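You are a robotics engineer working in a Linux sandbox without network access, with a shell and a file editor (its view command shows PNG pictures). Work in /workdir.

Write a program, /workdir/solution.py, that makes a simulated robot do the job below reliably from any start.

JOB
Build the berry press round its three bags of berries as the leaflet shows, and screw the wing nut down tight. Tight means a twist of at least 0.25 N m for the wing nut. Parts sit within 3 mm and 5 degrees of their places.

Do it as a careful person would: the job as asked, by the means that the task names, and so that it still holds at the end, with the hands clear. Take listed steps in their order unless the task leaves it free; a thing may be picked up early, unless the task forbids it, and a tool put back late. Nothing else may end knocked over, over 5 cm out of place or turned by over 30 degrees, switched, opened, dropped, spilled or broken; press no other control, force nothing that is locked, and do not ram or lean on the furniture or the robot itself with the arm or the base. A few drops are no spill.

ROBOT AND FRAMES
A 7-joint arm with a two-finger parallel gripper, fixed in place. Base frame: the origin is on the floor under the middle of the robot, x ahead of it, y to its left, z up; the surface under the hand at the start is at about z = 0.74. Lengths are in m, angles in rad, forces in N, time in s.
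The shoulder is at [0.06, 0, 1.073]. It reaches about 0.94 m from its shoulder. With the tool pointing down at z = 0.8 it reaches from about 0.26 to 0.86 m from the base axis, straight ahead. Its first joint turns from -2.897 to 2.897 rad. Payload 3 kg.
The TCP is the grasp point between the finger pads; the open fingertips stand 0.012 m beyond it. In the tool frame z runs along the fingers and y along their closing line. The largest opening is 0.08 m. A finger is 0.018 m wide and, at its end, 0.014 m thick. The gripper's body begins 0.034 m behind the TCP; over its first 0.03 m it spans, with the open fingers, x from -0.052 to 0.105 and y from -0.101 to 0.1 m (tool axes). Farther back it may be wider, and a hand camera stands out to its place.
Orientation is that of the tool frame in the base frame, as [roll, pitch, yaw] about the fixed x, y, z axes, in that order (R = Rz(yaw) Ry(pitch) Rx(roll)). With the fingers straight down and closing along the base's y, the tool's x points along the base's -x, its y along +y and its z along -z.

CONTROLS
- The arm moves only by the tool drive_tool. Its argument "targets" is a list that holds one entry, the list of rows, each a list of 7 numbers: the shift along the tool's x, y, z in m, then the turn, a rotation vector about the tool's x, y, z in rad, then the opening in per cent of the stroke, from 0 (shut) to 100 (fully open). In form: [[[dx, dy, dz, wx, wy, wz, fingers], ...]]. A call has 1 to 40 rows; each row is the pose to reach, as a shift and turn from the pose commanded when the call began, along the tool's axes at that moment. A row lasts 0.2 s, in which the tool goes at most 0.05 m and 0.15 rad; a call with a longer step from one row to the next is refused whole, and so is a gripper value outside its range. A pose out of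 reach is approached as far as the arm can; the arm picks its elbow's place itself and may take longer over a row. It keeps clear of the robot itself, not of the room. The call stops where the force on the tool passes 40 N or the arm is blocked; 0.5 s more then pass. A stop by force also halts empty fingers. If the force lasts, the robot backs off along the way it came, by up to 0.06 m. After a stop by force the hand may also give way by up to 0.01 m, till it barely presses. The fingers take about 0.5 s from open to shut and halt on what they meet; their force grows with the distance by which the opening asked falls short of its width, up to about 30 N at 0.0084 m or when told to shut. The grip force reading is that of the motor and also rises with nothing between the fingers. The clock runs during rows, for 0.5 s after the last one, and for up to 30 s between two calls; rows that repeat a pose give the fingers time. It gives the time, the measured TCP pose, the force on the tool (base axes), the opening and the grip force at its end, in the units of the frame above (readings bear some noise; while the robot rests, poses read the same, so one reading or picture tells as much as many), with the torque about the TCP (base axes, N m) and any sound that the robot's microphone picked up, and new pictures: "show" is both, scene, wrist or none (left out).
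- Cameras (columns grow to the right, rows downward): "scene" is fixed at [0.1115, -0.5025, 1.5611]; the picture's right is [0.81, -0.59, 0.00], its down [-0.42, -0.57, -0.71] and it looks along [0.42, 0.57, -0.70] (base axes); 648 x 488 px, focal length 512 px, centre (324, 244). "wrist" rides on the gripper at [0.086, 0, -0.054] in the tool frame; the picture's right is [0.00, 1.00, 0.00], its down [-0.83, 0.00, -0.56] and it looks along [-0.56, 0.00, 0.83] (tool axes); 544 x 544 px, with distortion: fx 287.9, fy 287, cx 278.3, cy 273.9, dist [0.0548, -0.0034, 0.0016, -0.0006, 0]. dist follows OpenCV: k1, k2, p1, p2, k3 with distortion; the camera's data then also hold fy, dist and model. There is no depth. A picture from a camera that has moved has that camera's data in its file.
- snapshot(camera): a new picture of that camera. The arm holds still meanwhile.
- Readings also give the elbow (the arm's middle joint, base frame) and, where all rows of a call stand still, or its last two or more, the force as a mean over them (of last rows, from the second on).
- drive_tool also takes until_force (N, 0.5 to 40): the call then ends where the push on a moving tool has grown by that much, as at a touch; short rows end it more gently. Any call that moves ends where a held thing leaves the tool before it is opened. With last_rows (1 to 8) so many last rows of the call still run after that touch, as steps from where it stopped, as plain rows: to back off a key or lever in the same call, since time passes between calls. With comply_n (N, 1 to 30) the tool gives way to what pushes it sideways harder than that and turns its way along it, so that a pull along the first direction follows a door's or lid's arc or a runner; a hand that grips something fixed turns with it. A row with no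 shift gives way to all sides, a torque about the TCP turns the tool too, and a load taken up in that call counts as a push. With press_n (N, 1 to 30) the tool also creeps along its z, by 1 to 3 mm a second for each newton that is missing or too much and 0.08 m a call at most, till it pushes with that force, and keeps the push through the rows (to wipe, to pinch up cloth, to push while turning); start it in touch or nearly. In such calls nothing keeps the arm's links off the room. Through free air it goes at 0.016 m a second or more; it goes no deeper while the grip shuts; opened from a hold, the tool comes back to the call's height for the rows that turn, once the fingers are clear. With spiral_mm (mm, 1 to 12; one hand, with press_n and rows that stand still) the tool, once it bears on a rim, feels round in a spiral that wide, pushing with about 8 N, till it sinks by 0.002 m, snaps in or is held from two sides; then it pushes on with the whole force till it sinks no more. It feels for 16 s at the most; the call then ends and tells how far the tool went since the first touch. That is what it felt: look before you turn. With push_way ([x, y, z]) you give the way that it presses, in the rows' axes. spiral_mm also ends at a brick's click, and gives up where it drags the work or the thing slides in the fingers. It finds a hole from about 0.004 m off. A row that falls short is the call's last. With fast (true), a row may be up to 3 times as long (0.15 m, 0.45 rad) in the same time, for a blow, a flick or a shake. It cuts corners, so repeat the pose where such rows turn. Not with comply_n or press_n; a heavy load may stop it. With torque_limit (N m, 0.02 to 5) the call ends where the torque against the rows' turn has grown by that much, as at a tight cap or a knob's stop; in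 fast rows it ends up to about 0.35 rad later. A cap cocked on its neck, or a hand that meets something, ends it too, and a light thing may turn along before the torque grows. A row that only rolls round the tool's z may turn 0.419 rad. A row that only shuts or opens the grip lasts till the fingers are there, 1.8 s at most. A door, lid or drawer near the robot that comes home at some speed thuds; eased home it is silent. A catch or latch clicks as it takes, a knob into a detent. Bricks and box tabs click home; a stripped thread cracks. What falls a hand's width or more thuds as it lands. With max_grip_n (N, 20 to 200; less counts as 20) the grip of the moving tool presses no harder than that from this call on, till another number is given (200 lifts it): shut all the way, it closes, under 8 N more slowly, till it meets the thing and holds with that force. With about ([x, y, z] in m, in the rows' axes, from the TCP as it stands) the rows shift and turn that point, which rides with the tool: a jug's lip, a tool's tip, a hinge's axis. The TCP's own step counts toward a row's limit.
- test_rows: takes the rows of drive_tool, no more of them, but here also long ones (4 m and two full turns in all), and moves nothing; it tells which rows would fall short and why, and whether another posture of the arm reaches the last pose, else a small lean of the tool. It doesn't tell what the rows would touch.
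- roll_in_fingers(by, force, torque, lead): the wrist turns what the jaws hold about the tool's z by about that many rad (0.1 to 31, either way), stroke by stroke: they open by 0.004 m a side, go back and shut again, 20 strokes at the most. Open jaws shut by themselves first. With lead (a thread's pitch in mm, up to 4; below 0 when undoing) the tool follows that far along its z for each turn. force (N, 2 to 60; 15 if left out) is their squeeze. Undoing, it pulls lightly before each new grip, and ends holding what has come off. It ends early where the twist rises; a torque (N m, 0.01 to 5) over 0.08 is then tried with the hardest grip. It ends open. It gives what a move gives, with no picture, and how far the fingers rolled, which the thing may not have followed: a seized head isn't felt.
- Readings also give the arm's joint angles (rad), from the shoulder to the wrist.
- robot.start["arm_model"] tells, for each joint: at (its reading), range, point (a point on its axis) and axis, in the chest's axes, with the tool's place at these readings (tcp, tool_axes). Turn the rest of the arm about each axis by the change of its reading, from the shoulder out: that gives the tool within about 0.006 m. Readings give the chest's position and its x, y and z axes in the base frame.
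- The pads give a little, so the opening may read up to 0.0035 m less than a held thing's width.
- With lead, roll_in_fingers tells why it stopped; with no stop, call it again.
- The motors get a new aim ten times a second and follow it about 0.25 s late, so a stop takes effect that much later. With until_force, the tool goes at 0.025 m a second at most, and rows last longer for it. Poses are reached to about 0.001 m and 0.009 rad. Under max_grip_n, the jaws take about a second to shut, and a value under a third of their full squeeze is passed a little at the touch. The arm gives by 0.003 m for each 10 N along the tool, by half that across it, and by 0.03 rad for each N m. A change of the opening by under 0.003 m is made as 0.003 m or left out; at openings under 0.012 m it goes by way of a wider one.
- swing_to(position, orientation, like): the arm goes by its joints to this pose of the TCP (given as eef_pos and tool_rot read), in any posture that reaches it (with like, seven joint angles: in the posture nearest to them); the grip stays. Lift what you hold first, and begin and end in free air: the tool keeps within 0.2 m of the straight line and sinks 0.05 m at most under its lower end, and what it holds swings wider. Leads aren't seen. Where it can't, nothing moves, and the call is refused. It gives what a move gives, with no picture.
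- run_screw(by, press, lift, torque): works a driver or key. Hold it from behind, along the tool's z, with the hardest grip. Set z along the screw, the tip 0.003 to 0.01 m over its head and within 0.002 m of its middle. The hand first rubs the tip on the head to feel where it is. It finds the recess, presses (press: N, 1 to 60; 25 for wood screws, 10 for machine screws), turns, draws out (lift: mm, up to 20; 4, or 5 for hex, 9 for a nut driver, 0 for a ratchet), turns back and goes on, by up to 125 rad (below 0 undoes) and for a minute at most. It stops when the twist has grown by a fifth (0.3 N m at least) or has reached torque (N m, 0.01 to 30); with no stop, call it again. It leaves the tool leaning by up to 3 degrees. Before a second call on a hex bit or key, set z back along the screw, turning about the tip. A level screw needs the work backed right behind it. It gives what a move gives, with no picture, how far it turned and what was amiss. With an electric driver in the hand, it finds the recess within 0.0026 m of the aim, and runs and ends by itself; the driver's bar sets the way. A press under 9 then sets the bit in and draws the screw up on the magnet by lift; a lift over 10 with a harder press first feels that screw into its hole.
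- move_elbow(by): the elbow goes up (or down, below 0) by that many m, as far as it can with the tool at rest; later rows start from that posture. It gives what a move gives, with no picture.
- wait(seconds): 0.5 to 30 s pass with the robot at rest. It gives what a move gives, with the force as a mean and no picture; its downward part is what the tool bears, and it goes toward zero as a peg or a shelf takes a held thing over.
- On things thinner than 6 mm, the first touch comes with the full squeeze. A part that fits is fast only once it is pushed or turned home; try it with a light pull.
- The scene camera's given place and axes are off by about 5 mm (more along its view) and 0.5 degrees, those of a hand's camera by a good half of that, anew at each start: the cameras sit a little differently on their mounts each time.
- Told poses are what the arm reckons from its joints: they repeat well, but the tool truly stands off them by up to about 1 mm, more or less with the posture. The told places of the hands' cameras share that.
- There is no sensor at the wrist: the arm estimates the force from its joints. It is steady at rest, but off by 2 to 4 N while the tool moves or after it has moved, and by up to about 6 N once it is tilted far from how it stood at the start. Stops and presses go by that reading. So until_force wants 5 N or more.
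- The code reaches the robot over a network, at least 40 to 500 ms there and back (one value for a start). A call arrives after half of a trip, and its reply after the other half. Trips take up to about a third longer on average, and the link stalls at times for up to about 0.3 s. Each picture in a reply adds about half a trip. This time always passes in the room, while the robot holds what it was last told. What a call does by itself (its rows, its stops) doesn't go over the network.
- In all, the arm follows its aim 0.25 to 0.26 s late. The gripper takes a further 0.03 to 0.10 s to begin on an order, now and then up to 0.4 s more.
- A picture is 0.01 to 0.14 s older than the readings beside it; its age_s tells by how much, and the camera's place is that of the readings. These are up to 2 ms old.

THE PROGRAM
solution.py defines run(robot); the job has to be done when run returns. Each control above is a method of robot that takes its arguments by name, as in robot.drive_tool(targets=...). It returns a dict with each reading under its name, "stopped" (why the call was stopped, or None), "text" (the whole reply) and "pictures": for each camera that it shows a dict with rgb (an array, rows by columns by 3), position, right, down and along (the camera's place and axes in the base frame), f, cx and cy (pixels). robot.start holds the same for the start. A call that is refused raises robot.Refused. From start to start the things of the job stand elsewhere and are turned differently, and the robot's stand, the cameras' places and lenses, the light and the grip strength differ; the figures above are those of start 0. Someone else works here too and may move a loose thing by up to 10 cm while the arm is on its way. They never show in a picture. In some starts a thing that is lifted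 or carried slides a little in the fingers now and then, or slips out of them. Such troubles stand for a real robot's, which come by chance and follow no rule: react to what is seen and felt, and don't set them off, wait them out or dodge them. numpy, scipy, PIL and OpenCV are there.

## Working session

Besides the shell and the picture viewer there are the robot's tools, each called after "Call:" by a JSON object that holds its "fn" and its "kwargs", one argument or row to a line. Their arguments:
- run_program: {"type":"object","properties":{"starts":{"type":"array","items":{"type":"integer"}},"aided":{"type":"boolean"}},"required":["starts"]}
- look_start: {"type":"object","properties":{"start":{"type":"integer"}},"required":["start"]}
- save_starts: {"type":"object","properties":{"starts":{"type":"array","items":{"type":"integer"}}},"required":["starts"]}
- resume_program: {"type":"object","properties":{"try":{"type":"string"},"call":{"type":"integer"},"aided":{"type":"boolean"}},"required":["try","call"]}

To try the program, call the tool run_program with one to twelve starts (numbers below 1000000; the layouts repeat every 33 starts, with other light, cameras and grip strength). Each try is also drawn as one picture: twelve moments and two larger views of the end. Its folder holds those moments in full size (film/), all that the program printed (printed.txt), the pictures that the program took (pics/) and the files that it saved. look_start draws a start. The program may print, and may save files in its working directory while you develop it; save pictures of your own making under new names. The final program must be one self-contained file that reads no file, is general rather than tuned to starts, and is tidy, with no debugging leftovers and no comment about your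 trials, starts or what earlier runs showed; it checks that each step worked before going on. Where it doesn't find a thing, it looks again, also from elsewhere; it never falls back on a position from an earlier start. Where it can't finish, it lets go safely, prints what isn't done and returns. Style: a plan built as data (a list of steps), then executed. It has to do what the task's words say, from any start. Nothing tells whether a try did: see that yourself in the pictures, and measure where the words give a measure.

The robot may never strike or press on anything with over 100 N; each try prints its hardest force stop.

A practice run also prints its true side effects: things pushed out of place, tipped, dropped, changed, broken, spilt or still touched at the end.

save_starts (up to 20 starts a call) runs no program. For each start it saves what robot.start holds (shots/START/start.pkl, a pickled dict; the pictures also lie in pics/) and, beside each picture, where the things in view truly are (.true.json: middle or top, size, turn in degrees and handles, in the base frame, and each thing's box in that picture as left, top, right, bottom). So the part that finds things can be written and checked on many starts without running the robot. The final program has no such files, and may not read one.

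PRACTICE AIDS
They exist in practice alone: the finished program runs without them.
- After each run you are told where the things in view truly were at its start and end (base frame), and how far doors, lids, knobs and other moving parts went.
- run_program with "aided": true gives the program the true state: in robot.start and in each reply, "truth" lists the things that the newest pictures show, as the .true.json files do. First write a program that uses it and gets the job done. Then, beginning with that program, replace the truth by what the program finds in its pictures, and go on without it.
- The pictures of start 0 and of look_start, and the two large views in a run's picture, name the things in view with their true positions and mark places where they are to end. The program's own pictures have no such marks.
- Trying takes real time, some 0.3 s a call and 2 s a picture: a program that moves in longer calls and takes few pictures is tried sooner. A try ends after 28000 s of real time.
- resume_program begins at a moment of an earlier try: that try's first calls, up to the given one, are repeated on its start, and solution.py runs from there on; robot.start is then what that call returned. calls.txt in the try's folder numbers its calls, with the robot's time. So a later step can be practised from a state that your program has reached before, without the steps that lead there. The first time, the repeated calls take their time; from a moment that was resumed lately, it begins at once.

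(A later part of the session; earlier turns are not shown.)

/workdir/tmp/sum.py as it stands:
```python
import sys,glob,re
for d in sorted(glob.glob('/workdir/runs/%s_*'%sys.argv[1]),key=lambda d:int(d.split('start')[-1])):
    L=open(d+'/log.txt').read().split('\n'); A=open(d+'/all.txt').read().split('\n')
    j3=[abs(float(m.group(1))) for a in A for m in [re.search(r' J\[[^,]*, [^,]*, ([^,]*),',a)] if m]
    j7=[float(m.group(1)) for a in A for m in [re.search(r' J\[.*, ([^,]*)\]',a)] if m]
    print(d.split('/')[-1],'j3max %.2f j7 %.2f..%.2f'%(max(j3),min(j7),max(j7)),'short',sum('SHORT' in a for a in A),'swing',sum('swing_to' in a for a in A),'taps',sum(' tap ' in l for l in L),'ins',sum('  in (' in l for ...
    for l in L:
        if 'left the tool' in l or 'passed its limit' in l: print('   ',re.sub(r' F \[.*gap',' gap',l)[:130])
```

Call:
{"fn": "run_program", "kwargs": {
  "starts": [101,102,103,104,105,106,107,108,109,110,111,112]
}}

```text
start 101: the program ran to its end; ended at 979 s after 481 calls; force stops 0; side effects: none; picture: runs/032_start101/film.png
truly, at the start (base frame, m): berry press pan middle [0.595, 0.222, 0.837], turned -98.0 degrees; muslin berry bag middle [0.682, 0.624, 0.783], turned -84.0 degrees; muslin berry bag middle [0.691, 0.534, 0.783], turned -84.0 degrees; muslin berry bag middle [0.7, 0.444, 0.783], turned -84.0 degrees; press stave middle [0.502, 0.615, 0.801], turned -84.0 degrees; press stave middle [0.507, 0.566, 0.801], turned -84.0 degrees; press stave middle [0.512, 0.516, 0.801], turned -84.0 degrees; press stave middle [0.517, 0.466, 0.801], turned -84.0 degrees; press stave middle [0.522, 0.416, 0.801], turned -84.0 degrees; press stave middle [0.586, 0.624, 0.801], turned -84.0 degrees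; press stave middle [0.591, 0.574, 0.801], turned -84.0 degrees; press stave middle [0.596, 0.524, 0.801], turned -84.0 degrees; press stave middle [0.601, 0.475, 0.801], turned -84.0 degrees; press stave middle [0.606, 0.425, 0.801], turned -84.0 degrees; basket hoop middle [0.651, -0.103, 0.754], turned -99.0 degrees; pressing board middle [0.496, -0.061, 0.758], turned -99.0 degrees
truly, at the end (base frame, m): berry press pan middle [0.595, 0.222, 0.837], turned -98.0 degrees; muslin berry bag middle [0.588, 0.192, 0.815], turned -112.0 degrees; press stave middle [0.64, 0.283, 0.833], turned -115.0 degrees; press stave middle [0.68, 0.211, 0.833], turned -8.0 degrees; press stave middle [0.58, 0.157, 0.833], turned -115.0 degrees; press stave middle [0.548, 0.187, 0.833], turned -151.0 degrees; press stave middle [0.541, 0.229, 0.833], turned -8.0 degrees; press stave middle [0.561, 0.267, 0.834], turned 136.0 degrees; press stave middle [0.598, 0.289, 0.833], turned -80.0 degrees; press stave middle [0.671, 0.253, 0.833], turned -151.0 degrees; press stave middle [0.661, 0.172, 0.833], turned -44.0 degrees; press stave middle [0.623, 0.152, 0.833], turned -80.0 degrees; basket hoop middle [0.61, 0.22, 0.884], turned -97.0 degrees; pressing board middle [0.61, 0.221, 0.868], turned -98.0 degrees; pressing block middle [0.611, 0.22, 0.897], turned -96.0 degrees; thrust washer middle [0.609, 0.22, 0.915], turned -88.0 degrees
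[481 979s] !! The press is built and the wing nut is tight.
cpu 68

start 102: the program ran to its end; ended at 1268 s after 539 calls; force stops 0; side effects: none; picture: runs/032_start102/film.png
truly, at the start (base frame, m): berry press pan middle [0.598, 0.248, 0.837], turned 70.0 degrees; muslin berry bag middle [0.67, 0.66, 0.783], turned -85.0 degrees; muslin berry bag middle [0.678, 0.57, 0.783], turned -85.0 degrees; muslin berry bag middle [0.686, 0.481, 0.783], turned -85.0 degrees; press stave middle [0.49, 0.654, 0.801], turned -85.0 degrees; press stave middle [0.495, 0.604, 0.801], turned -85.0 degrees; press stave middle [0.499, 0.554, 0.801], turned -85.0 degrees; press stave middle [0.503, 0.504, 0.801], turned -85.0 degrees; press stave middle [0.508, 0.455, 0.801], turned -85.0 degrees; press stave middle [0.575, 0.661, 0.801], turned -85.0 degrees; press stave middle [0.579, 0.612, 0.801], turned -85.0 degrees; press stave middle [0.584, 0.562, 0.801], turned -85.0 degrees; press stave middle [0.588, 0.512, 0.801], turned -85.0 degrees; press stave middle [0.593, 0.462, 0.801], turned -85.0 degrees; basket hoop middle [0.63, -0.027, 0.754], turned -93.0 degrees; pressing board middle [0.471, -0.003, 0.758], turned -93.0 degrees
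truly, at the end (base frame, m): berry press pan middle [0.498, 0.25, 0.837], turned 73.0 degrees; muslin berry bag middle [0.508, 0.279, 0.815], turned 148.0 degrees; muslin berry bag middle [0.451, 0.264, 0.815], turned -42.0 degrees; muslin berry bag middle [0.492, 0.221, 0.815], turned 17.0 degrees; press stave middle [0.418, 0.232, 0.833], turned -161.0 degrees; press stave middle [0.443, 0.309, 0.834], turned -53.0 degrees; press stave middle [0.444, 0.197, 0.833], turned -125.0 degrees; press stave middle [0.55, 0.277, 0.833], turned -161.0 degrees; press stave middle [0.55, 0.234, 0.833], turned -17.0 degrees; press stave middle [0.485, 0.184, 0.833], turned -89.0 degrees; press stave middle [0.526, 0.199, 0.833], turned -53.0 degrees; press stave middle [0.418, 0.274, 0.834], turned -17.0 degrees; press stave middle [0.483, 0.324, 0.833], turned -89.0 degrees; press stave middle [0.524, 0.312, 0.833], turned -125.0 degrees; basket hoop middle [0.483, 0.255, 0.884], turned -90.0 degrees; pressing board middle [0.484, 0.256, 0.868], turned -107.0 degrees
[218 456s] !! stand stave 8 in its socket: the hand cannot get at the stave
[539 1268s] !! The press is built and the wing nut is tight.
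cpu 305

start 103: the program ran to its end; ended at 912 s after 478 calls; force stops 0; side effects: none; picture: runs/032_start103/film.png
truly, at the start (base frame, m): berry press pan middle [0.585, 0.15, 0.837], turned -97.0 degrees; muslin berry bag middle [0.688, 0.556, 0.783], turned -85.0 degrees; muslin berry bag middle [0.695, 0.466, 0.783], turned -85.0 degrees; muslin berry bag middle [0.702, 0.376, 0.783], turned -85.0 degrees; press stave middle [0.508, 0.551, 0.801], turned -85.0 degrees; press stave middle [0.512, 0.501, 0.801], turned -85.0 degrees; press stave middle [0.516, 0.452, 0.801], turned -85.0 degrees; press stave middle [0.52, 0.402, 0.801], turned -85.0 degrees; press stave middle [0.524, 0.352, 0.801], turned -85.0 degrees; press stave middle [0.593, 0.558, 0.801], turned -85.0 degrees; press stave middle [0.597, 0.508, 0.801], turned -85.0 degrees; press stave middle [0.601, 0.458, 0.801], turned -85.0 degrees; press stave middle [0.605, 0.408, 0.801], turned -85.0 degrees; press stave middle [0.609, 0.359, 0.801], turned -85.0 degrees; basket hoop middle [0.638, -0.118, 0.754], turned -94.0 degrees; pressing board middle [0.48, -0.09, 0.758], turned -94.0 degrees
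truly, at the end (base frame, m): berry press pan middle [0.585, 0.15, 0.837], turned -97.0 degrees; muslin berry bag middle [0.578, 0.122, 0.815], turned -112.0 degrees; muslin berry bag middle [0.587, 0.181, 0.815], turned 38.0 degrees; press stave middle [0.63, 0.212, 0.833], turned -115.0 degrees; press stave middle [0.652, 0.101, 0.833], turned -43.0 degrees; press stave middle [0.571, 0.085, 0.833], turned -115.0 degrees; press stave middle [0.539, 0.114, 0.833], turned -151.0 degrees; press stave middle [0.531, 0.157, 0.833], turned -7.0 degrees; press stave middle [0.551, 0.195, 0.834], turned -43.0 degrees; press stave middle [0.587, 0.217, 0.833], turned -79.0 degrees; press stave middle [0.662, 0.182, 0.833], turned -151.0 degrees; press stave middle [0.67, 0.14, 0.833], turned -7.0 degrees; press stave middle [0.614, 0.08, 0.833], turned -79.0 degrees; basket hoop middle [0.602, 0.149, 0.884], turned -91.0 degrees; pressing board middle [0.601, 0.148, 0.868], turned -97.0 degrees; pressing block middle [0.601, 0.148, 0.897], turned -91.0 degrees
[478 912s] !! The press is built and the wing nut is tight.
cpu 54

start 104: the program ran to its end; ended at 1010 s after 526 calls; force stops 0; side effects: none; picture: runs/032_start104/film.png
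truly, at the start (base frame, m): berry press pan middle [0.59, 0.202, 0.837], turned 101.0 degrees; muslin berry bag middle [0.751, 0.581, 0.783], turned -90.0 degrees; muslin berry bag middle [0.751, 0.491, 0.783], turned -90.0 degrees; muslin berry bag middle [0.75, 0.401, 0.783], turned -90.0 degrees; press stave middle [0.571, 0.592, 0.801], turned -90.0 degrees; press stave middle [0.571, 0.542, 0.801], turned -90.0 degrees; press stave middle [0.571, 0.492, 0.801], turned -90.0 degrees; press stave middle [0.57, 0.442, 0.801], turned -90.0 degrees; press stave middle [0.57, 0.392, 0.801], turned -90.0 degrees; press stave middle [0.656, 0.591, 0.801], turned -90.0 degrees; press stave middle [0.656, 0.541, 0.801], turned -90.0 degrees; press stave middle [0.656, 0.491, 0.801], turned -90.0 degrees; press stave middle [0.655, 0.441, 0.801], turned -90.0 degrees; press stave middle [0.655, 0.391, 0.801], turned -90.0 degrees; basket hoop middle [0.7, -0.082, 0.754], turned -84.0 degrees; pressing board middle [0.539, -0.081, 0.758], turned -84.0 degrees
truly, at the end (base frame, m): berry press pan middle [0.59, 0.202, 0.837], turned 101.0 degrees; press stave middle [0.568, 0.13, 0.833], turned -97.0 degrees; press stave middle [0.507, 0.185, 0.833], turned -169.0 degrees; press stave middle [0.542, 0.26, 0.833], turned -61.0 degrees; press stave middle [0.623, 0.25, 0.833], turned -133.0 degrees; press stave middle [0.645, 0.213, 0.833], turned -169.0 degrees; press stave middle [0.639, 0.17, 0.833], turned 155.0 degrees; press stave middle [0.609, 0.139, 0.834], turned -61.0 degrees; press stave middle [0.528, 0.148, 0.833], turned -133.0 degrees; press stave middle [0.512, 0.228, 0.833], turned -25.0 degrees; press stave middle [0.584, 0.268, 0.833], turned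 -97.0 degrees; basket hoop middle [0.576, 0.199, 0.884], turned -83.0 degrees; pressing board middle [0.575, 0.199, 0.868], turned -79.0 degrees; pressing block middle [0.577, 0.199, 0.897], turned -83.0 degrees; thrust washer middle [0.575, 0.199, 0.915], turned -83.0 degrees; wing nut middle [0.576, 0.199, 0.934], turned -61.0 degrees
[526 1010s] !! The press is built and the wing nut is tight.
cpu 69

start 105: the program ran to its end; ended at 1285 s after 545 calls; force stops 0; side effects: none; picture: runs/032_start105/film.png
truly, at the start (base frame, m): berry press pan middle [0.541, 0.258, 0.837], turned -84.0 degrees; muslin berry bag middle [0.706, 0.627, 0.783], turned -89.0 degrees; muslin berry bag middle [0.707, 0.537, 0.783], turned -89.0 degrees; muslin berry bag middle [0.708, 0.447, 0.783], turned -89.0 degrees; press stave middle [0.526, 0.635, 0.801], turned -89.0 degrees; press stave middle [0.527, 0.585, 0.801], turned -89.0 degrees; press stave middle [0.527, 0.535, 0.801], turned -89.0 degrees; press stave middle [0.528, 0.485, 0.801], turned -89.0 degrees; press stave middle [0.528, 0.435, 0.801], turned -89.0 degrees; press stave middle [0.611, 0.636, 0.801], turned -89.0 degrees; press stave middle [0.612, 0.586, 0.801], turned -89.0 degrees; press stave middle [0.612, 0.536, 0.801], turned -89.0 degrees; press stave middle [0.613, 0.486, 0.801], turned -89.0 degrees; press stave middle [0.613, 0.436, 0.801], turned -89.0 degrees; basket hoop middle [0.67, -0.01, 0.754], turned -92.0 degrees; pressing board middle [0.511, 0.012, 0.758], turned -92.0 degrees
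truly, at the end (base frame, m): berry press pan middle [0.541, 0.258, 0.837], turned -84.0 degrees; muslin berry bag middle [0.543, 0.227, 0.815], turned -103.0 degrees; muslin berry bag middle [0.536, 0.287, 0.815], turned -33.0 degrees; press stave middle [0.608, 0.306, 0.833], turned -139.0 degrees; press stave middle [0.571, 0.328, 0.833], turned -102.0 degrees; press stave middle [0.584, 0.196, 0.833], turned -66.0 degrees; press stave middle [0.504, 0.214, 0.833], turned -138.0 degrees; press stave middle [0.486, 0.253, 0.833], turned -174.0 degrees; press stave middle [0.496, 0.295, 0.833], turned 150.0 degrees; press stave middle [0.528, 0.323, 0.833], turned -66.0 degrees; press stave middle [0.625, 0.267, 0.833], turned 6.0 degrees; press stave middle [0.614, 0.225, 0.834], turned 150.0 degrees; press stave middle [0.541, 0.191, 0.833], turned -102.0 degrees; basket hoop middle [0.556, 0.259, 0.884], turned -96.0 degrees; pressing board middle [0.556, 0.259, 0.868], turned -85.0 degrees; pressing block middle [0.556, 0.259, 0.897], turned -99.0 degrees
[144 315s] !! stand stave 4 in its socket: the stave is not where it was seen
[195 454s] !! stand stave 6 in its socket: the hand cannot get at the stave
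[232 608s] !! stand stave 6 in its socket: the stave slipped out of the fingers
[273 679s] !! stand stave 8 in its socket: the stave is not where it was seen
[545 1285s] !! The press is built and the wing nut is tight.
cpu 359

start 106: the program ran to its end; ended at 846 s after 471 calls; force stops 0; side effects: none; picture: runs/032_start106/film.png
truly, at the start (base frame, m): berry press pan middle [0.59, 0.156, 0.837], turned -100.0 degrees; muslin berry bag middle [0.691, 0.541, 0.783], turned -95.0 degrees; muslin berry bag middle [0.682, 0.451, 0.783], turned -95.0 degrees; muslin berry bag middle [0.674, 0.362, 0.783], turned -95.0 degrees; press stave middle [0.512, 0.567, 0.801], turned -95.0 degrees; press stave middle [0.508, 0.518, 0.801], turned -95.0 degrees; press stave middle [0.503, 0.468, 0.801], turned -95.0 degrees; press stave middle [0.498, 0.418, 0.801], turned -95.0 degrees; press stave middle [0.494, 0.368, 0.801], turned -95.0 degrees; press stave middle [0.597, 0.559, 0.801], turned -95.0 degrees; press stave middle [0.592, 0.51, 0.801], turned -95.0 degrees; press stave middle [0.588, 0.46, 0.801], turned -95.0 degrees; press stave middle [0.583, 0.41, 0.801], turned -95.0 degrees; press stave middle [0.578, 0.36, 0.801], turned -95.0 degrees; basket hoop middle [0.668, -0.105, 0.754], turned -90.0 degrees; pressing board middle [0.508, -0.088, 0.758], turned -90.0 degrees
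truly, at the end (base frame, m): berry press pan middle [0.59, 0.156, 0.837], turned -100.0 degrees; muslin berry bag middle [0.594, 0.186, 0.815], turned -35.0 degrees; press stave middle [0.637, 0.216, 0.833], turned -118.0 degrees; press stave middle [0.673, 0.142, 0.833], turned -10.0 degrees; press stave middle [0.615, 0.085, 0.833], turned -82.0 degrees; press stave middle [0.542, 0.123, 0.833], turned -154.0 degrees; press stave middle [0.535, 0.165, 0.833], turned 170.0 degrees; press stave middle [0.556, 0.204, 0.833], turned -46.0 degrees; press stave middle [0.595, 0.223, 0.833], turned -82.0 degrees; press stave middle [0.667, 0.184, 0.833], turned -154.0 degrees; press stave middle [0.652, 0.105, 0.834], turned -46.0 degrees; press stave middle [0.572, 0.092, 0.833], turned -118.0 degrees; basket hoop middle [0.604, 0.153, 0.884], turned -90.0 degrees; pressing board middle [0.605, 0.154, 0.868], turned -100.0 degrees; pressing block middle [0.604, 0.153, 0.897], turned -90.0 degrees; thrust washer middle [0.604, 0.154, 0.915], turned -89.0 degrees
[471 846s] !! The press is built and the wing nut is tight.
cpu 52

start 107: the program ran to its end; ended at 1216 s after 302 calls; force stops 0; side effects: none; picture: runs/032_start107/film.png
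truly, at the start (base frame, m): berry press pan middle [0.586, 0.087, 0.837], turned -89.0 degrees; muslin berry bag middle [0.676, 0.49, 0.783], turned -88.0 degrees; muslin berry bag middle [0.68, 0.4, 0.783], turned -88.0 degrees; muslin berry bag middle [0.683, 0.31, 0.783], turned -88.0 degrees; press stave middle [0.496, 0.492, 0.801], turned -88.0 degrees; press stave middle [0.498, 0.442, 0.801], turned -88.0 degrees; press stave middle [0.5, 0.392, 0.801], turned -88.0 degrees; press stave middle [0.502, 0.343, 0.801], turned -88.0 degrees; press stave middle [0.504, 0.293, 0.801], turned -88.0 degrees; press stave middle [0.581, 0.496, 0.801], turned -88.0 degrees; press stave middle [0.583, 0.446, 0.801], turned -88.0 degrees; press stave middle [0.585, 0.396, 0.801], turned -88.0 degrees; press stave middle [0.587, 0.346, 0.801], turned -88.0 degrees; press stave middle [0.589, 0.296, 0.801], turned -88.0 degrees; basket hoop middle [0.645, -0.158, 0.754], turned -89.0 degrees; pressing board middle [0.485, -0.143, 0.758], turned -89.0 degrees
truly, at the end (base frame, m): berry press pan middle [0.586, 0.087, 0.837], turned -89.0 degrees; muslin berry bag middle [0.585, 0.057, 0.815], turned 43.0 degrees; muslin berry bag middle [0.654, 0.5, 0.767], turned -172.0 degrees; muslin berry bag middle [0.634, 0.088, 0.815], turned -96.0 degrees; press stave middle [0.496, 0.492, 0.801], turned -88.0 degrees; press stave middle [0.498, 0.442, 0.801], turned -88.0 degrees; press stave middle [0.5, 0.393, 0.801], turned -88.0 degrees; press stave middle [0.502, 0.343, 0.801], turned -88.0 degrees; press stave middle [0.504, 0.293, 0.801], turned -88.0 degrees; press stave middle [0.581, 0.496, 0.801], turned -88.0 degrees; press stave middle [0.583, 0.446,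 0.801], turned -88.0 degrees; press stave middle [0.585, 0.396, 0.801], turned -88.0 degrees; press stave middle [0.587, 0.346, 0.801], turned -88.0 degrees; press stave middle [0.589, 0.296, 0.801], turned -88.0 degrees; basket hoop middle [0.645, -0.158, 0.754], turned -89.0 degrees; pressing board middle [0.485, -0.143, 0.758], turned -89.0 degrees
[211 800s] !! stand bag 3 between the ribs: no bag is to be seen
[233 897s] !! stand bag 3 between the ribs: no bag is to be seen
[255 990s] !! stand bag 3 between the ribs: no bag is to be seen
[277 1084s] !! stand bag 3 between the ribs: no bag is to be seen
[301 1184s] !! stand bag 3 between the ribs: no bag is to be seen
[302 1216s] !! Not done: stand bag 3 between the ribs; stand stave 1 in its socket; stand stave 2 in its socket; stand stave 3 in its socket; stand stave 4 in its socket;
cpu 762

start 108: the program ran to its end; ended at 895 s after 467 calls; force stops 0; side effects: none; picture: runs/032_start108/film.png
truly, at the start (base frame, m): berry press pan middle [0.643, 0.068, 0.837], turned -97.0 degrees; muslin berry bag middle [0.755, 0.448, 0.783], turned -91.0 degrees; muslin berry bag middle [0.753, 0.358, 0.783], turned -91.0 degrees; muslin berry bag middle [0.752, 0.268, 0.783], turned -91.0 degrees; press stave middle [0.575, 0.461, 0.801], turned -91.0 degrees; press stave middle [0.574, 0.411, 0.801], turned -91.0 degrees; press stave middle [0.573, 0.361, 0.801], turned -91.0 degrees; press stave middle [0.572, 0.311, 0.801], turned -91.0 degrees; press stave middle [0.572, 0.261, 0.801], turned -91.0 degrees; press stave middle [0.66, 0.459, 0.801], turned -91.0 degrees; press stave middle [0.659, 0.41, 0.801], turned -91.0 degrees; press stave middle [0.658, 0.36, 0.801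], turned -91.0 degrees; press stave middle [0.657, 0.31, 0.801], turned -91.0 degrees; press stave middle [0.657, 0.26, 0.801], turned -91.0 degrees; basket hoop middle [0.684, -0.197, 0.754], turned -90.0 degrees; pressing board middle [0.524, -0.18, 0.758], turned -90.0 degrees
truly, at the end (base frame, m): berry press pan middle [0.643, 0.068, 0.837], turned -97.0 degrees; muslin berry bag middle [0.638, 0.038, 0.815], turned -18.0 degrees; muslin berry bag middle [0.693, 0.062, 0.815], turned 152.0 degrees; muslin berry bag middle [0.645, 0.098, 0.815], turned 32.0 degrees; press stave middle [0.72, 0.099, 0.833], turned -151.0 degrees; press stave middle [0.708, 0.019, 0.834], turned -43.0 degrees; press stave middle [0.629, 0.003, 0.833], turned -115.0 degrees; press stave middle [0.597, 0.032, 0.833], turned -151.0 degrees; press stave middle [0.589, 0.075, 0.833], turned 173.0 degrees; press stave middle [0.608, 0.114, 0.833], turned 137.0 degrees; press stave middle [0.645, 0.134, 0.833], turned -79.0 degrees; press stave middle [0.688, 0.129, 0.833], turned -115.0 degrees; press stave middle [0.728, 0.057, 0.833], turned -8.0 degrees; press stave middle [0.671, -0.003, 0.833], turned -79.0 degrees; basket hoop middle [0.658, 0.065, 0.884], turned -86.0 degrees; pressing board middle [0.659, 0.067, 0.868], turned -97.0 degrees
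[234 432s] !! stand stave 9 in its socket: the hand cannot get at the stave
[467 895s] !! The press is built and the wing nut is tight.
cpu 109

start 109: the program ran to its end; ended at 925 s after 493 calls; force stops 0; side effects: none; picture: runs/032_start109/film.png
truly, at the start (base frame, m): berry press pan middle [0.668, 0.095, 0.837], turned 88.0 degrees; muslin berry bag middle [0.735, 0.504, 0.783], turned -93.0 degrees; muslin berry bag middle [0.729, 0.414, 0.783], turned -93.0 degrees; muslin berry bag middle [0.724, 0.324, 0.783], turned -93.0 degrees; press stave middle [0.556, 0.525, 0.801], turned -93.0 degrees; press stave middle [0.553, 0.475, 0.801], turned -93.0 degrees; press stave middle [0.55, 0.425, 0.801], turned -93.0 degrees; press stave middle [0.547, 0.375, 0.801], turned -93.0 degrees; press stave middle [0.544, 0.325, 0.801], turned -93.0 degrees; press stave middle [0.641, 0.52, 0.801], turned -93.0 degrees; press stave middle [0.638, 0.47, 0.801], turned -93.0 degrees; press stave middle [0.635, 0.42, 0.801], turned -93.0 degrees; press stave middle [0.632, 0.37, 0.801], turned -93.0 degrees; press stave middle [0.629, 0.32, 0.801], turned -93.0 degrees; basket hoop middle [0.691, -0.221, 0.754], turned -106.0 degrees; pressing board middle [0.542, -0.159, 0.758], turned -106.0 degrees
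truly, at the end (base frame, m): berry press pan middle [0.668, 0.095, 0.837], turned 88.0 degrees; muslin berry bag middle [0.669, 0.065, 0.815], turned -127.0 degrees; muslin berry bag middle [0.618, 0.096, 0.815], turned -66.0 degrees; press stave middle [0.629, 0.03, 0.833], turned -110.0 degrees; press stave middle [0.583, 0.097, 0.833], turned 178.0 degrees; press stave middle [0.635, 0.162, 0.833], turned -74.0 degrees; press stave middle [0.711, 0.134, 0.833], turned -146.0 degrees; press stave middle [0.724, 0.092, 0.833], turned 178.0 degrees; press stave middle [0.709, 0.052, 0.833], turned -38.0 degrees; press stave middle [0.673, 0.028, 0.833], turned -74.0 degrees; press stave middle [0.596, 0.056, 0.833], turned -146.0 degrees; press stave middle [0.6, 0.137, 0.834], turned -38.0 degrees; press stave middle [0.678, 0.161, 0.833], turned -110.0 degrees; basket hoop middle [0.654, 0.095, 0.884], turned -109.0 degrees; pressing board middle [0.654, 0.095, 0.868], turned -93.0 degrees; pressing block middle [0.654, 0.095, 0.897], turned -109.0 degrees
[27 77s] !! stand bag 1 between the ribs: the fingers missed the bag
[63 138s] !! stand bag 3 between the ribs: the bag is not where it was seen
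[493 925s] !! The press is built and the wing nut is tight.
cpu 85

start 110: the program ran to its end; ended at 1143 s after 489 calls; force stops 0; side effects: none; picture: runs/032_start110/film.png
truly, at the start (base frame, m): berry press pan middle [0.545, 0.151, 0.837], turned -69.0 degrees; muslin berry bag middle [0.673, 0.568, 0.783], turned -87.0 degrees; muslin berry bag middle [0.678, 0.478, 0.783], turned -87.0 degrees; muslin berry bag middle [0.683, 0.388, 0.783], turned -87.0 degrees; press stave middle [0.493, 0.568, 0.801], turned -87.0 degrees; press stave middle [0.496, 0.518, 0.801], turned -87.0 degrees; press stave middle [0.498, 0.468, 0.801], turned -87.0 degrees; press stave middle [0.501, 0.418, 0.801], turned -87.0 degrees; press stave middle [0.504, 0.368, 0.801], turned -87.0 degrees; press stave middle [0.578, 0.572, 0.801], turned -87.0 degrees; press stave middle [0.58, 0.522, 0.801], turned -87.0 degrees; press stave middle [0.583, 0.473, 0.801], turned -87.0 degrees; press stave middle [0.586, 0.423, 0.801], turned -87.0 degrees; press stave middle [0.589, 0.373, 0.801], turned -87.0 degrees; basket hoop middle [0.631, -0.13, 0.754], turned -88.0 degrees; pressing board middle [0.47, -0.118, 0.758], turned -88.0 degrees
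truly, at the end (base frame, m): berry press pan middle [0.545, 0.151, 0.837], turned -69.0 degrees; muslin berry bag middle [0.553, 0.122, 0.815], turned 4.0 degrees; press stave middle [0.556, 0.226, 0.833], turned -87.0 degrees; press stave middle [0.624, 0.181, 0.833], turned -159.0 degrees; press stave middle [0.563, 0.086, 0.833], turned -86.0 degrees; press stave middle [0.521, 0.098, 0.833], turned -123.0 degrees; press stave middle [0.493, 0.131, 0.833], turned -159.0 degrees; press stave middle [0.493, 0.173, 0.834], turned -15.0 degrees; press stave middle [0.515, 0.21, 0.833], turned -51.0 degrees; press stave middle [0.597, 0.214, 0.833], turned -123.0 degrees; press stave middle [0.603, 0.102, 0.833], turned 129.0 degrees; press stave middle [0.627, 0.138, 0.833], turned 165.0 degrees; basket hoop middle [0.56, 0.156, 0.884], turned -88.0 degrees; pressing board middle [0.56, 0.156, 0.868], turned -69.0 degrees; pressing block middle [0.559, 0.157, 0.897], turned -86.0 degrees; thrust washer middle [0.558, 0.156, 0.915], turned -86.0 degrees
[113 255s] !! stand stave 3 in its socket: the stave is not where it was seen
[141 358s] !! stand stave 4 in its socket: the hand cannot get at the stave
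[179 484s] !! stand stave 5 in its socket: the stave is not where it was seen
[489 1143s] !! The press is built and the wing nut is tight.
cpu 211

start 111: the program ran to its end; ended at 938 s after 462 calls; force stops 0; side effects: none; picture: runs/032_start111/film.png
truly, at the start (base frame, m): berry press pan middle [0.568, 0.082, 0.837], turned 93.0 degrees; muslin berry bag middle [0.705, 0.489, 0.783], turned -91.0 degrees; muslin berry bag middle [0.704, 0.399, 0.783], turned -91.0 degrees; muslin berry bag middle [0.702, 0.309, 0.783], turned -91.0 degrees; press stave middle [0.525, 0.502, 0.801], turned -91.0 degrees; press stave middle [0.524, 0.452, 0.801], turned -91.0 degrees; press stave middle [0.524, 0.402, 0.801], turned -91.0 degrees; press stave middle [0.523, 0.352, 0.801], turned -91.0 degrees; press stave middle [0.522, 0.302, 0.801], turned -91.0 degrees; press stave middle [0.61, 0.5, 0.801], turned -91.0 degrees; press stave middle [0.609, 0.45, 0.801], turned -91.0 degrees; press stave middle [0.609, 0.4, 0.801], turned -91.0 degrees; press stave middle [0.608, 0.35, 0.801], turned -91.0 degrees; press stave middle [0.607, 0.3, 0.801], turned -91.0 degrees; basket hoop middle [0.649, -0.215, 0.754], turned -97.0 degrees; pressing board middle [0.492, -0.18, 0.758], turned -97.0 degrees
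truly, at the end (base frame, m): berry press pan middle [0.568, 0.082, 0.837], turned 93.0 degrees; muslin berry bag middle [0.518, 0.08, 0.815], turned -79.0 degrees; muslin berry bag middle [0.573, 0.052, 0.815], turned 71.0 degrees; press stave middle [0.535, 0.014, 0.833], turned -105.0 degrees; press stave middle [0.497, 0.119, 0.834], turned -33.0 degrees; press stave middle [0.572, 0.148, 0.833], turned -105.0 degrees; press stave middle [0.608, 0.124, 0.833], turned -141.0 degrees; press stave middle [0.623, 0.084, 0.833], turned -178.0 degrees; press stave middle [0.612, 0.043, 0.833], turned -33.0 degrees; press stave middle [0.578, 0.016, 0.833], turned -69.0 degrees; press stave middle [0.499, 0.038, 0.833], turned -141.0 degrees; press stave middle [0.483, 0.078, 0.833], turned -177.0 degrees; press stave middle [0.529, 0.147, 0.833], turned -69.0 degrees; basket hoop middle [0.553, 0.081, 0.884], turned -96.0 degrees; pressing board middle [0.554, 0.082, 0.868], turned -88.0 degrees; pressing block middle [0.554, 0.082, 0.897], turned -95.0 degrees
[337 683s] !! start the wing nut on the spindle: the nut is not where it was seen
[462 938s] !! The press is built and the wing nut is tight.
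cpu 59

start 112: the program ran to its end; ended at 765 s after 441 calls; force stops 0; side effects: none; picture: runs/032_start112/film.png
truly, at the start (base frame, m): berry press pan middle [0.532, 0.157, 0.837], turned -7.0 degrees; muslin berry bag middle [0.71, 0.545, 0.783], turned -90.0 degrees; muslin berry bag middle [0.71, 0.455, 0.783], turned -90.0 degrees; muslin berry bag middle [0.71, 0.365, 0.783], turned -90.0 degrees; press stave middle [0.53, 0.555, 0.801], turned -90.0 degrees; press stave middle [0.53, 0.505, 0.801], turned -90.0 degrees; press stave middle [0.53, 0.455, 0.801], turned -90.0 degrees; press stave middle [0.53, 0.405, 0.801], turned -90.0 degrees; press stave middle [0.53, 0.355, 0.801], turned -90.0 degrees; press stave middle [0.615, 0.555, 0.801], turned -90.0 degrees; press stave middle [0.615, 0.505, 0.801], turned -90.0 degrees; press stave middle [0.615, 0.455, 0.801], turned -90.0 degrees; press stave middle [0.615, 0.405, 0.801], turned -90.0 degrees; press stave middle [0.615, 0.355, 0.801], turned -90.0 degrees; basket hoop middle [0.632, -0.106, 0.754], turned -80.0 degrees; pressing board middle [0.471, -0.117, 0.758], turned -80.0 degrees
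truly, at the end (base frame, m): berry press pan middle [0.532, 0.157, 0.837], turned -7.0 degrees; press stave middle [0.47, 0.202, 0.833], turned -25.0 degrees; press stave middle [0.543, 0.241, 0.833], turned -97.0 degrees; press stave middle [0.597, 0.143, 0.833], turned -26.0 degrees; press stave middle [0.567, 0.111, 0.833], turned 119.0 degrees; press stave middle [0.524, 0.103, 0.833], turned -97.0 degrees; press stave middle [0.486, 0.122, 0.833], turned -133.0 degrees; press stave middle [0.465, 0.159, 0.833], turned -169.0 degrees; press stave middle [0.5, 0.233, 0.833], turned -61.0 degrees; press stave middle [0.581, 0.222, 0.834], turned -133.0 degrees; press stave middle [0.602, 0.185, 0.833], turned -169.0 degrees; basket hoop middle [0.535, 0.172, 0.884], turned -78.0 degrees; pressing board middle [0.534, 0.172, 0.868], turned -7.0 degrees; pressing block middle [0.534, 0.172, 0.897], turned -78.0 degrees; thrust washer middle [0.534, 0.172, 0.915], turned -78.0 degrees; wing nut middle [0.534, 0.172, 0.934], turned -66.0 degrees
[441 764s] !! The press is built and the wing nut is tight.
cpu 50
```

```bash
cd /workdir; python tmp/sum.py 032 | cut -c1-150; grep "!!\|close" runs/032_start107/log.txt | head -12 | cut -c1-140; for s in 102 105 108 110; do grep -B3 "!! stand stave" runs/032_start$s/log.txt | grep "close False\|!!" | cut -c1-110; done
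```

```text
032_start101 j3max 1.08 j7 -3.25..1.56 short 0 swing 1 taps 5 ins 18 held 18 stock 2
032_start102 j3max 0.56 j7 -3.00..1.91 short 0 swing 0 taps 2 ins 18 held 18 stock 6
032_start103 j3max 0.68 j7 -3.23..1.52 short 0 swing 0 taps 9 ins 18 held 21 stock 1
032_start104 j3max 0.99 j7 -2.94..1.79 short 0 swing 1 taps 6 ins 18 held 18 stock 2
032_start105 j3max 0.59 j7 -3.25..1.54 short 0 swing 0 taps 0 ins 18 held 18 stock 7
    [232 607s]   stop {} [0.5358, 0.5354, 0.8857] gap 0.0 stopped in row 3: the held thing left the tool; the commanded pose is now th
032_start106 j3max 1.00 j7 -3.06..1.40 short 0 swing 0 taps 7 ins 18 held 18 stock 1
032_start107 j3max 1.02 j7 -2.98..1.53 short 0 swing 3 taps 0 ins 2 held 2 stock 23
032_start108 j3max 0.91 j7 -3.06..1.46 short 0 swing 1 taps 4 ins 18 held 18 stock 2
032_start109 j3max 1.03 j7 -3.02..1.89 short 0 swing 1 taps 1 ins 18 held 20 stock 3
032_start110 j3max 1.03 j7 -3.03..1.54 short 0 swing 2 taps 0 ins 18 held 18 stock 4
032_start111 j3max 0.45 j7 -2.94..1.71 short 0 swing 0 taps 5 ins 18 held 18 stock 2
032_start112 j3max 0.83 j7 -3.09..1.82 short 0 swing 0 taps 0 ins 18 held 18 stock 1
[20 70s]   close True bag (676.9 489.6 744.0 y-0.0 t0.0) hand (677.7 491.1 883.4 y-30.0 t12.8)
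[36 110s]   close False bag (681.4 400.8 744.0 y0.0 t0.0) hand (681.6 400.7 882.9 y140.0 t13.0)
[36 110s] !! stand bag 2 between the ribs: the bag is not where it was seen
[62 215s]   close True bag (683.7 309.7 744.0 y-0.0 t0.0) hand (683.9 309.2 882.7 y-130.1 t13.3)
[97 307s] !! stand bag 3 between the ribs: no bag is to be seen
[121 408s] !! stand bag 3 between the ribs: no bag is to be seen
[143 505s] !! stand bag 3 between the ribs: no bag is to be seen
[165 601s] !! stand bag 3 between the ribs: no bag is to be seen
[187 698s] !! stand bag 3 between the ribs: no bag is to be seen
[211 800s] !! stand bag 3 between the ribs: no bag is to be seen
[233 897s] !! stand bag 3 between the ribs: no bag is to be seen
[255 990s] !! stand bag 3 between the ribs: no bag is to be seen
[218 456s] !! stand stave 8 in its socket: the hand cannot get at the stave
[144 315s]   close False stave (538.6 435.6 744.0 y2.1 t0.0) hand (538.8 435.6 930.9 y2.1 t0.2)
[144 315s] !! stand stave 4 in its socket: the stave is not where it was seen
[195 454s] !! stand stave 6 in its socket: the hand cannot get at the stave
[232 608s] !! stand stave 6 in its socket: the stave slipped out of the fingers
[273 679s]   close False stave (451.4 635.6 744.0 y-0.5 t0.0) hand (451.9 635.6 930.8 y-0.6 t0.1)
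[273 679s] !! stand stave 8 in its socket: the stave is not where it was seen
[234 432s] !! stand stave 9 in its socket: the hand cannot get at the stave
[113 255s]   close False stave (526.9 410.8 744.0 y109.6 t0.0) hand (526.4 410.3 930.9 y-70.3 t0.1)
[113 255s] !! stand stave 3 in its socket: the stave is not where it was seen
[141 358s] !! stand stave 4 in its socket: the hand cannot get at the stave
[179 484s]   close False stave (585.7 421.2 744.0 y3.1 t0.0) hand (586.5 421.5 931.4 y-177.1 t0.1)
[179 484s] !! stand stave 5 in its socket: the stave is not where it was seen
```

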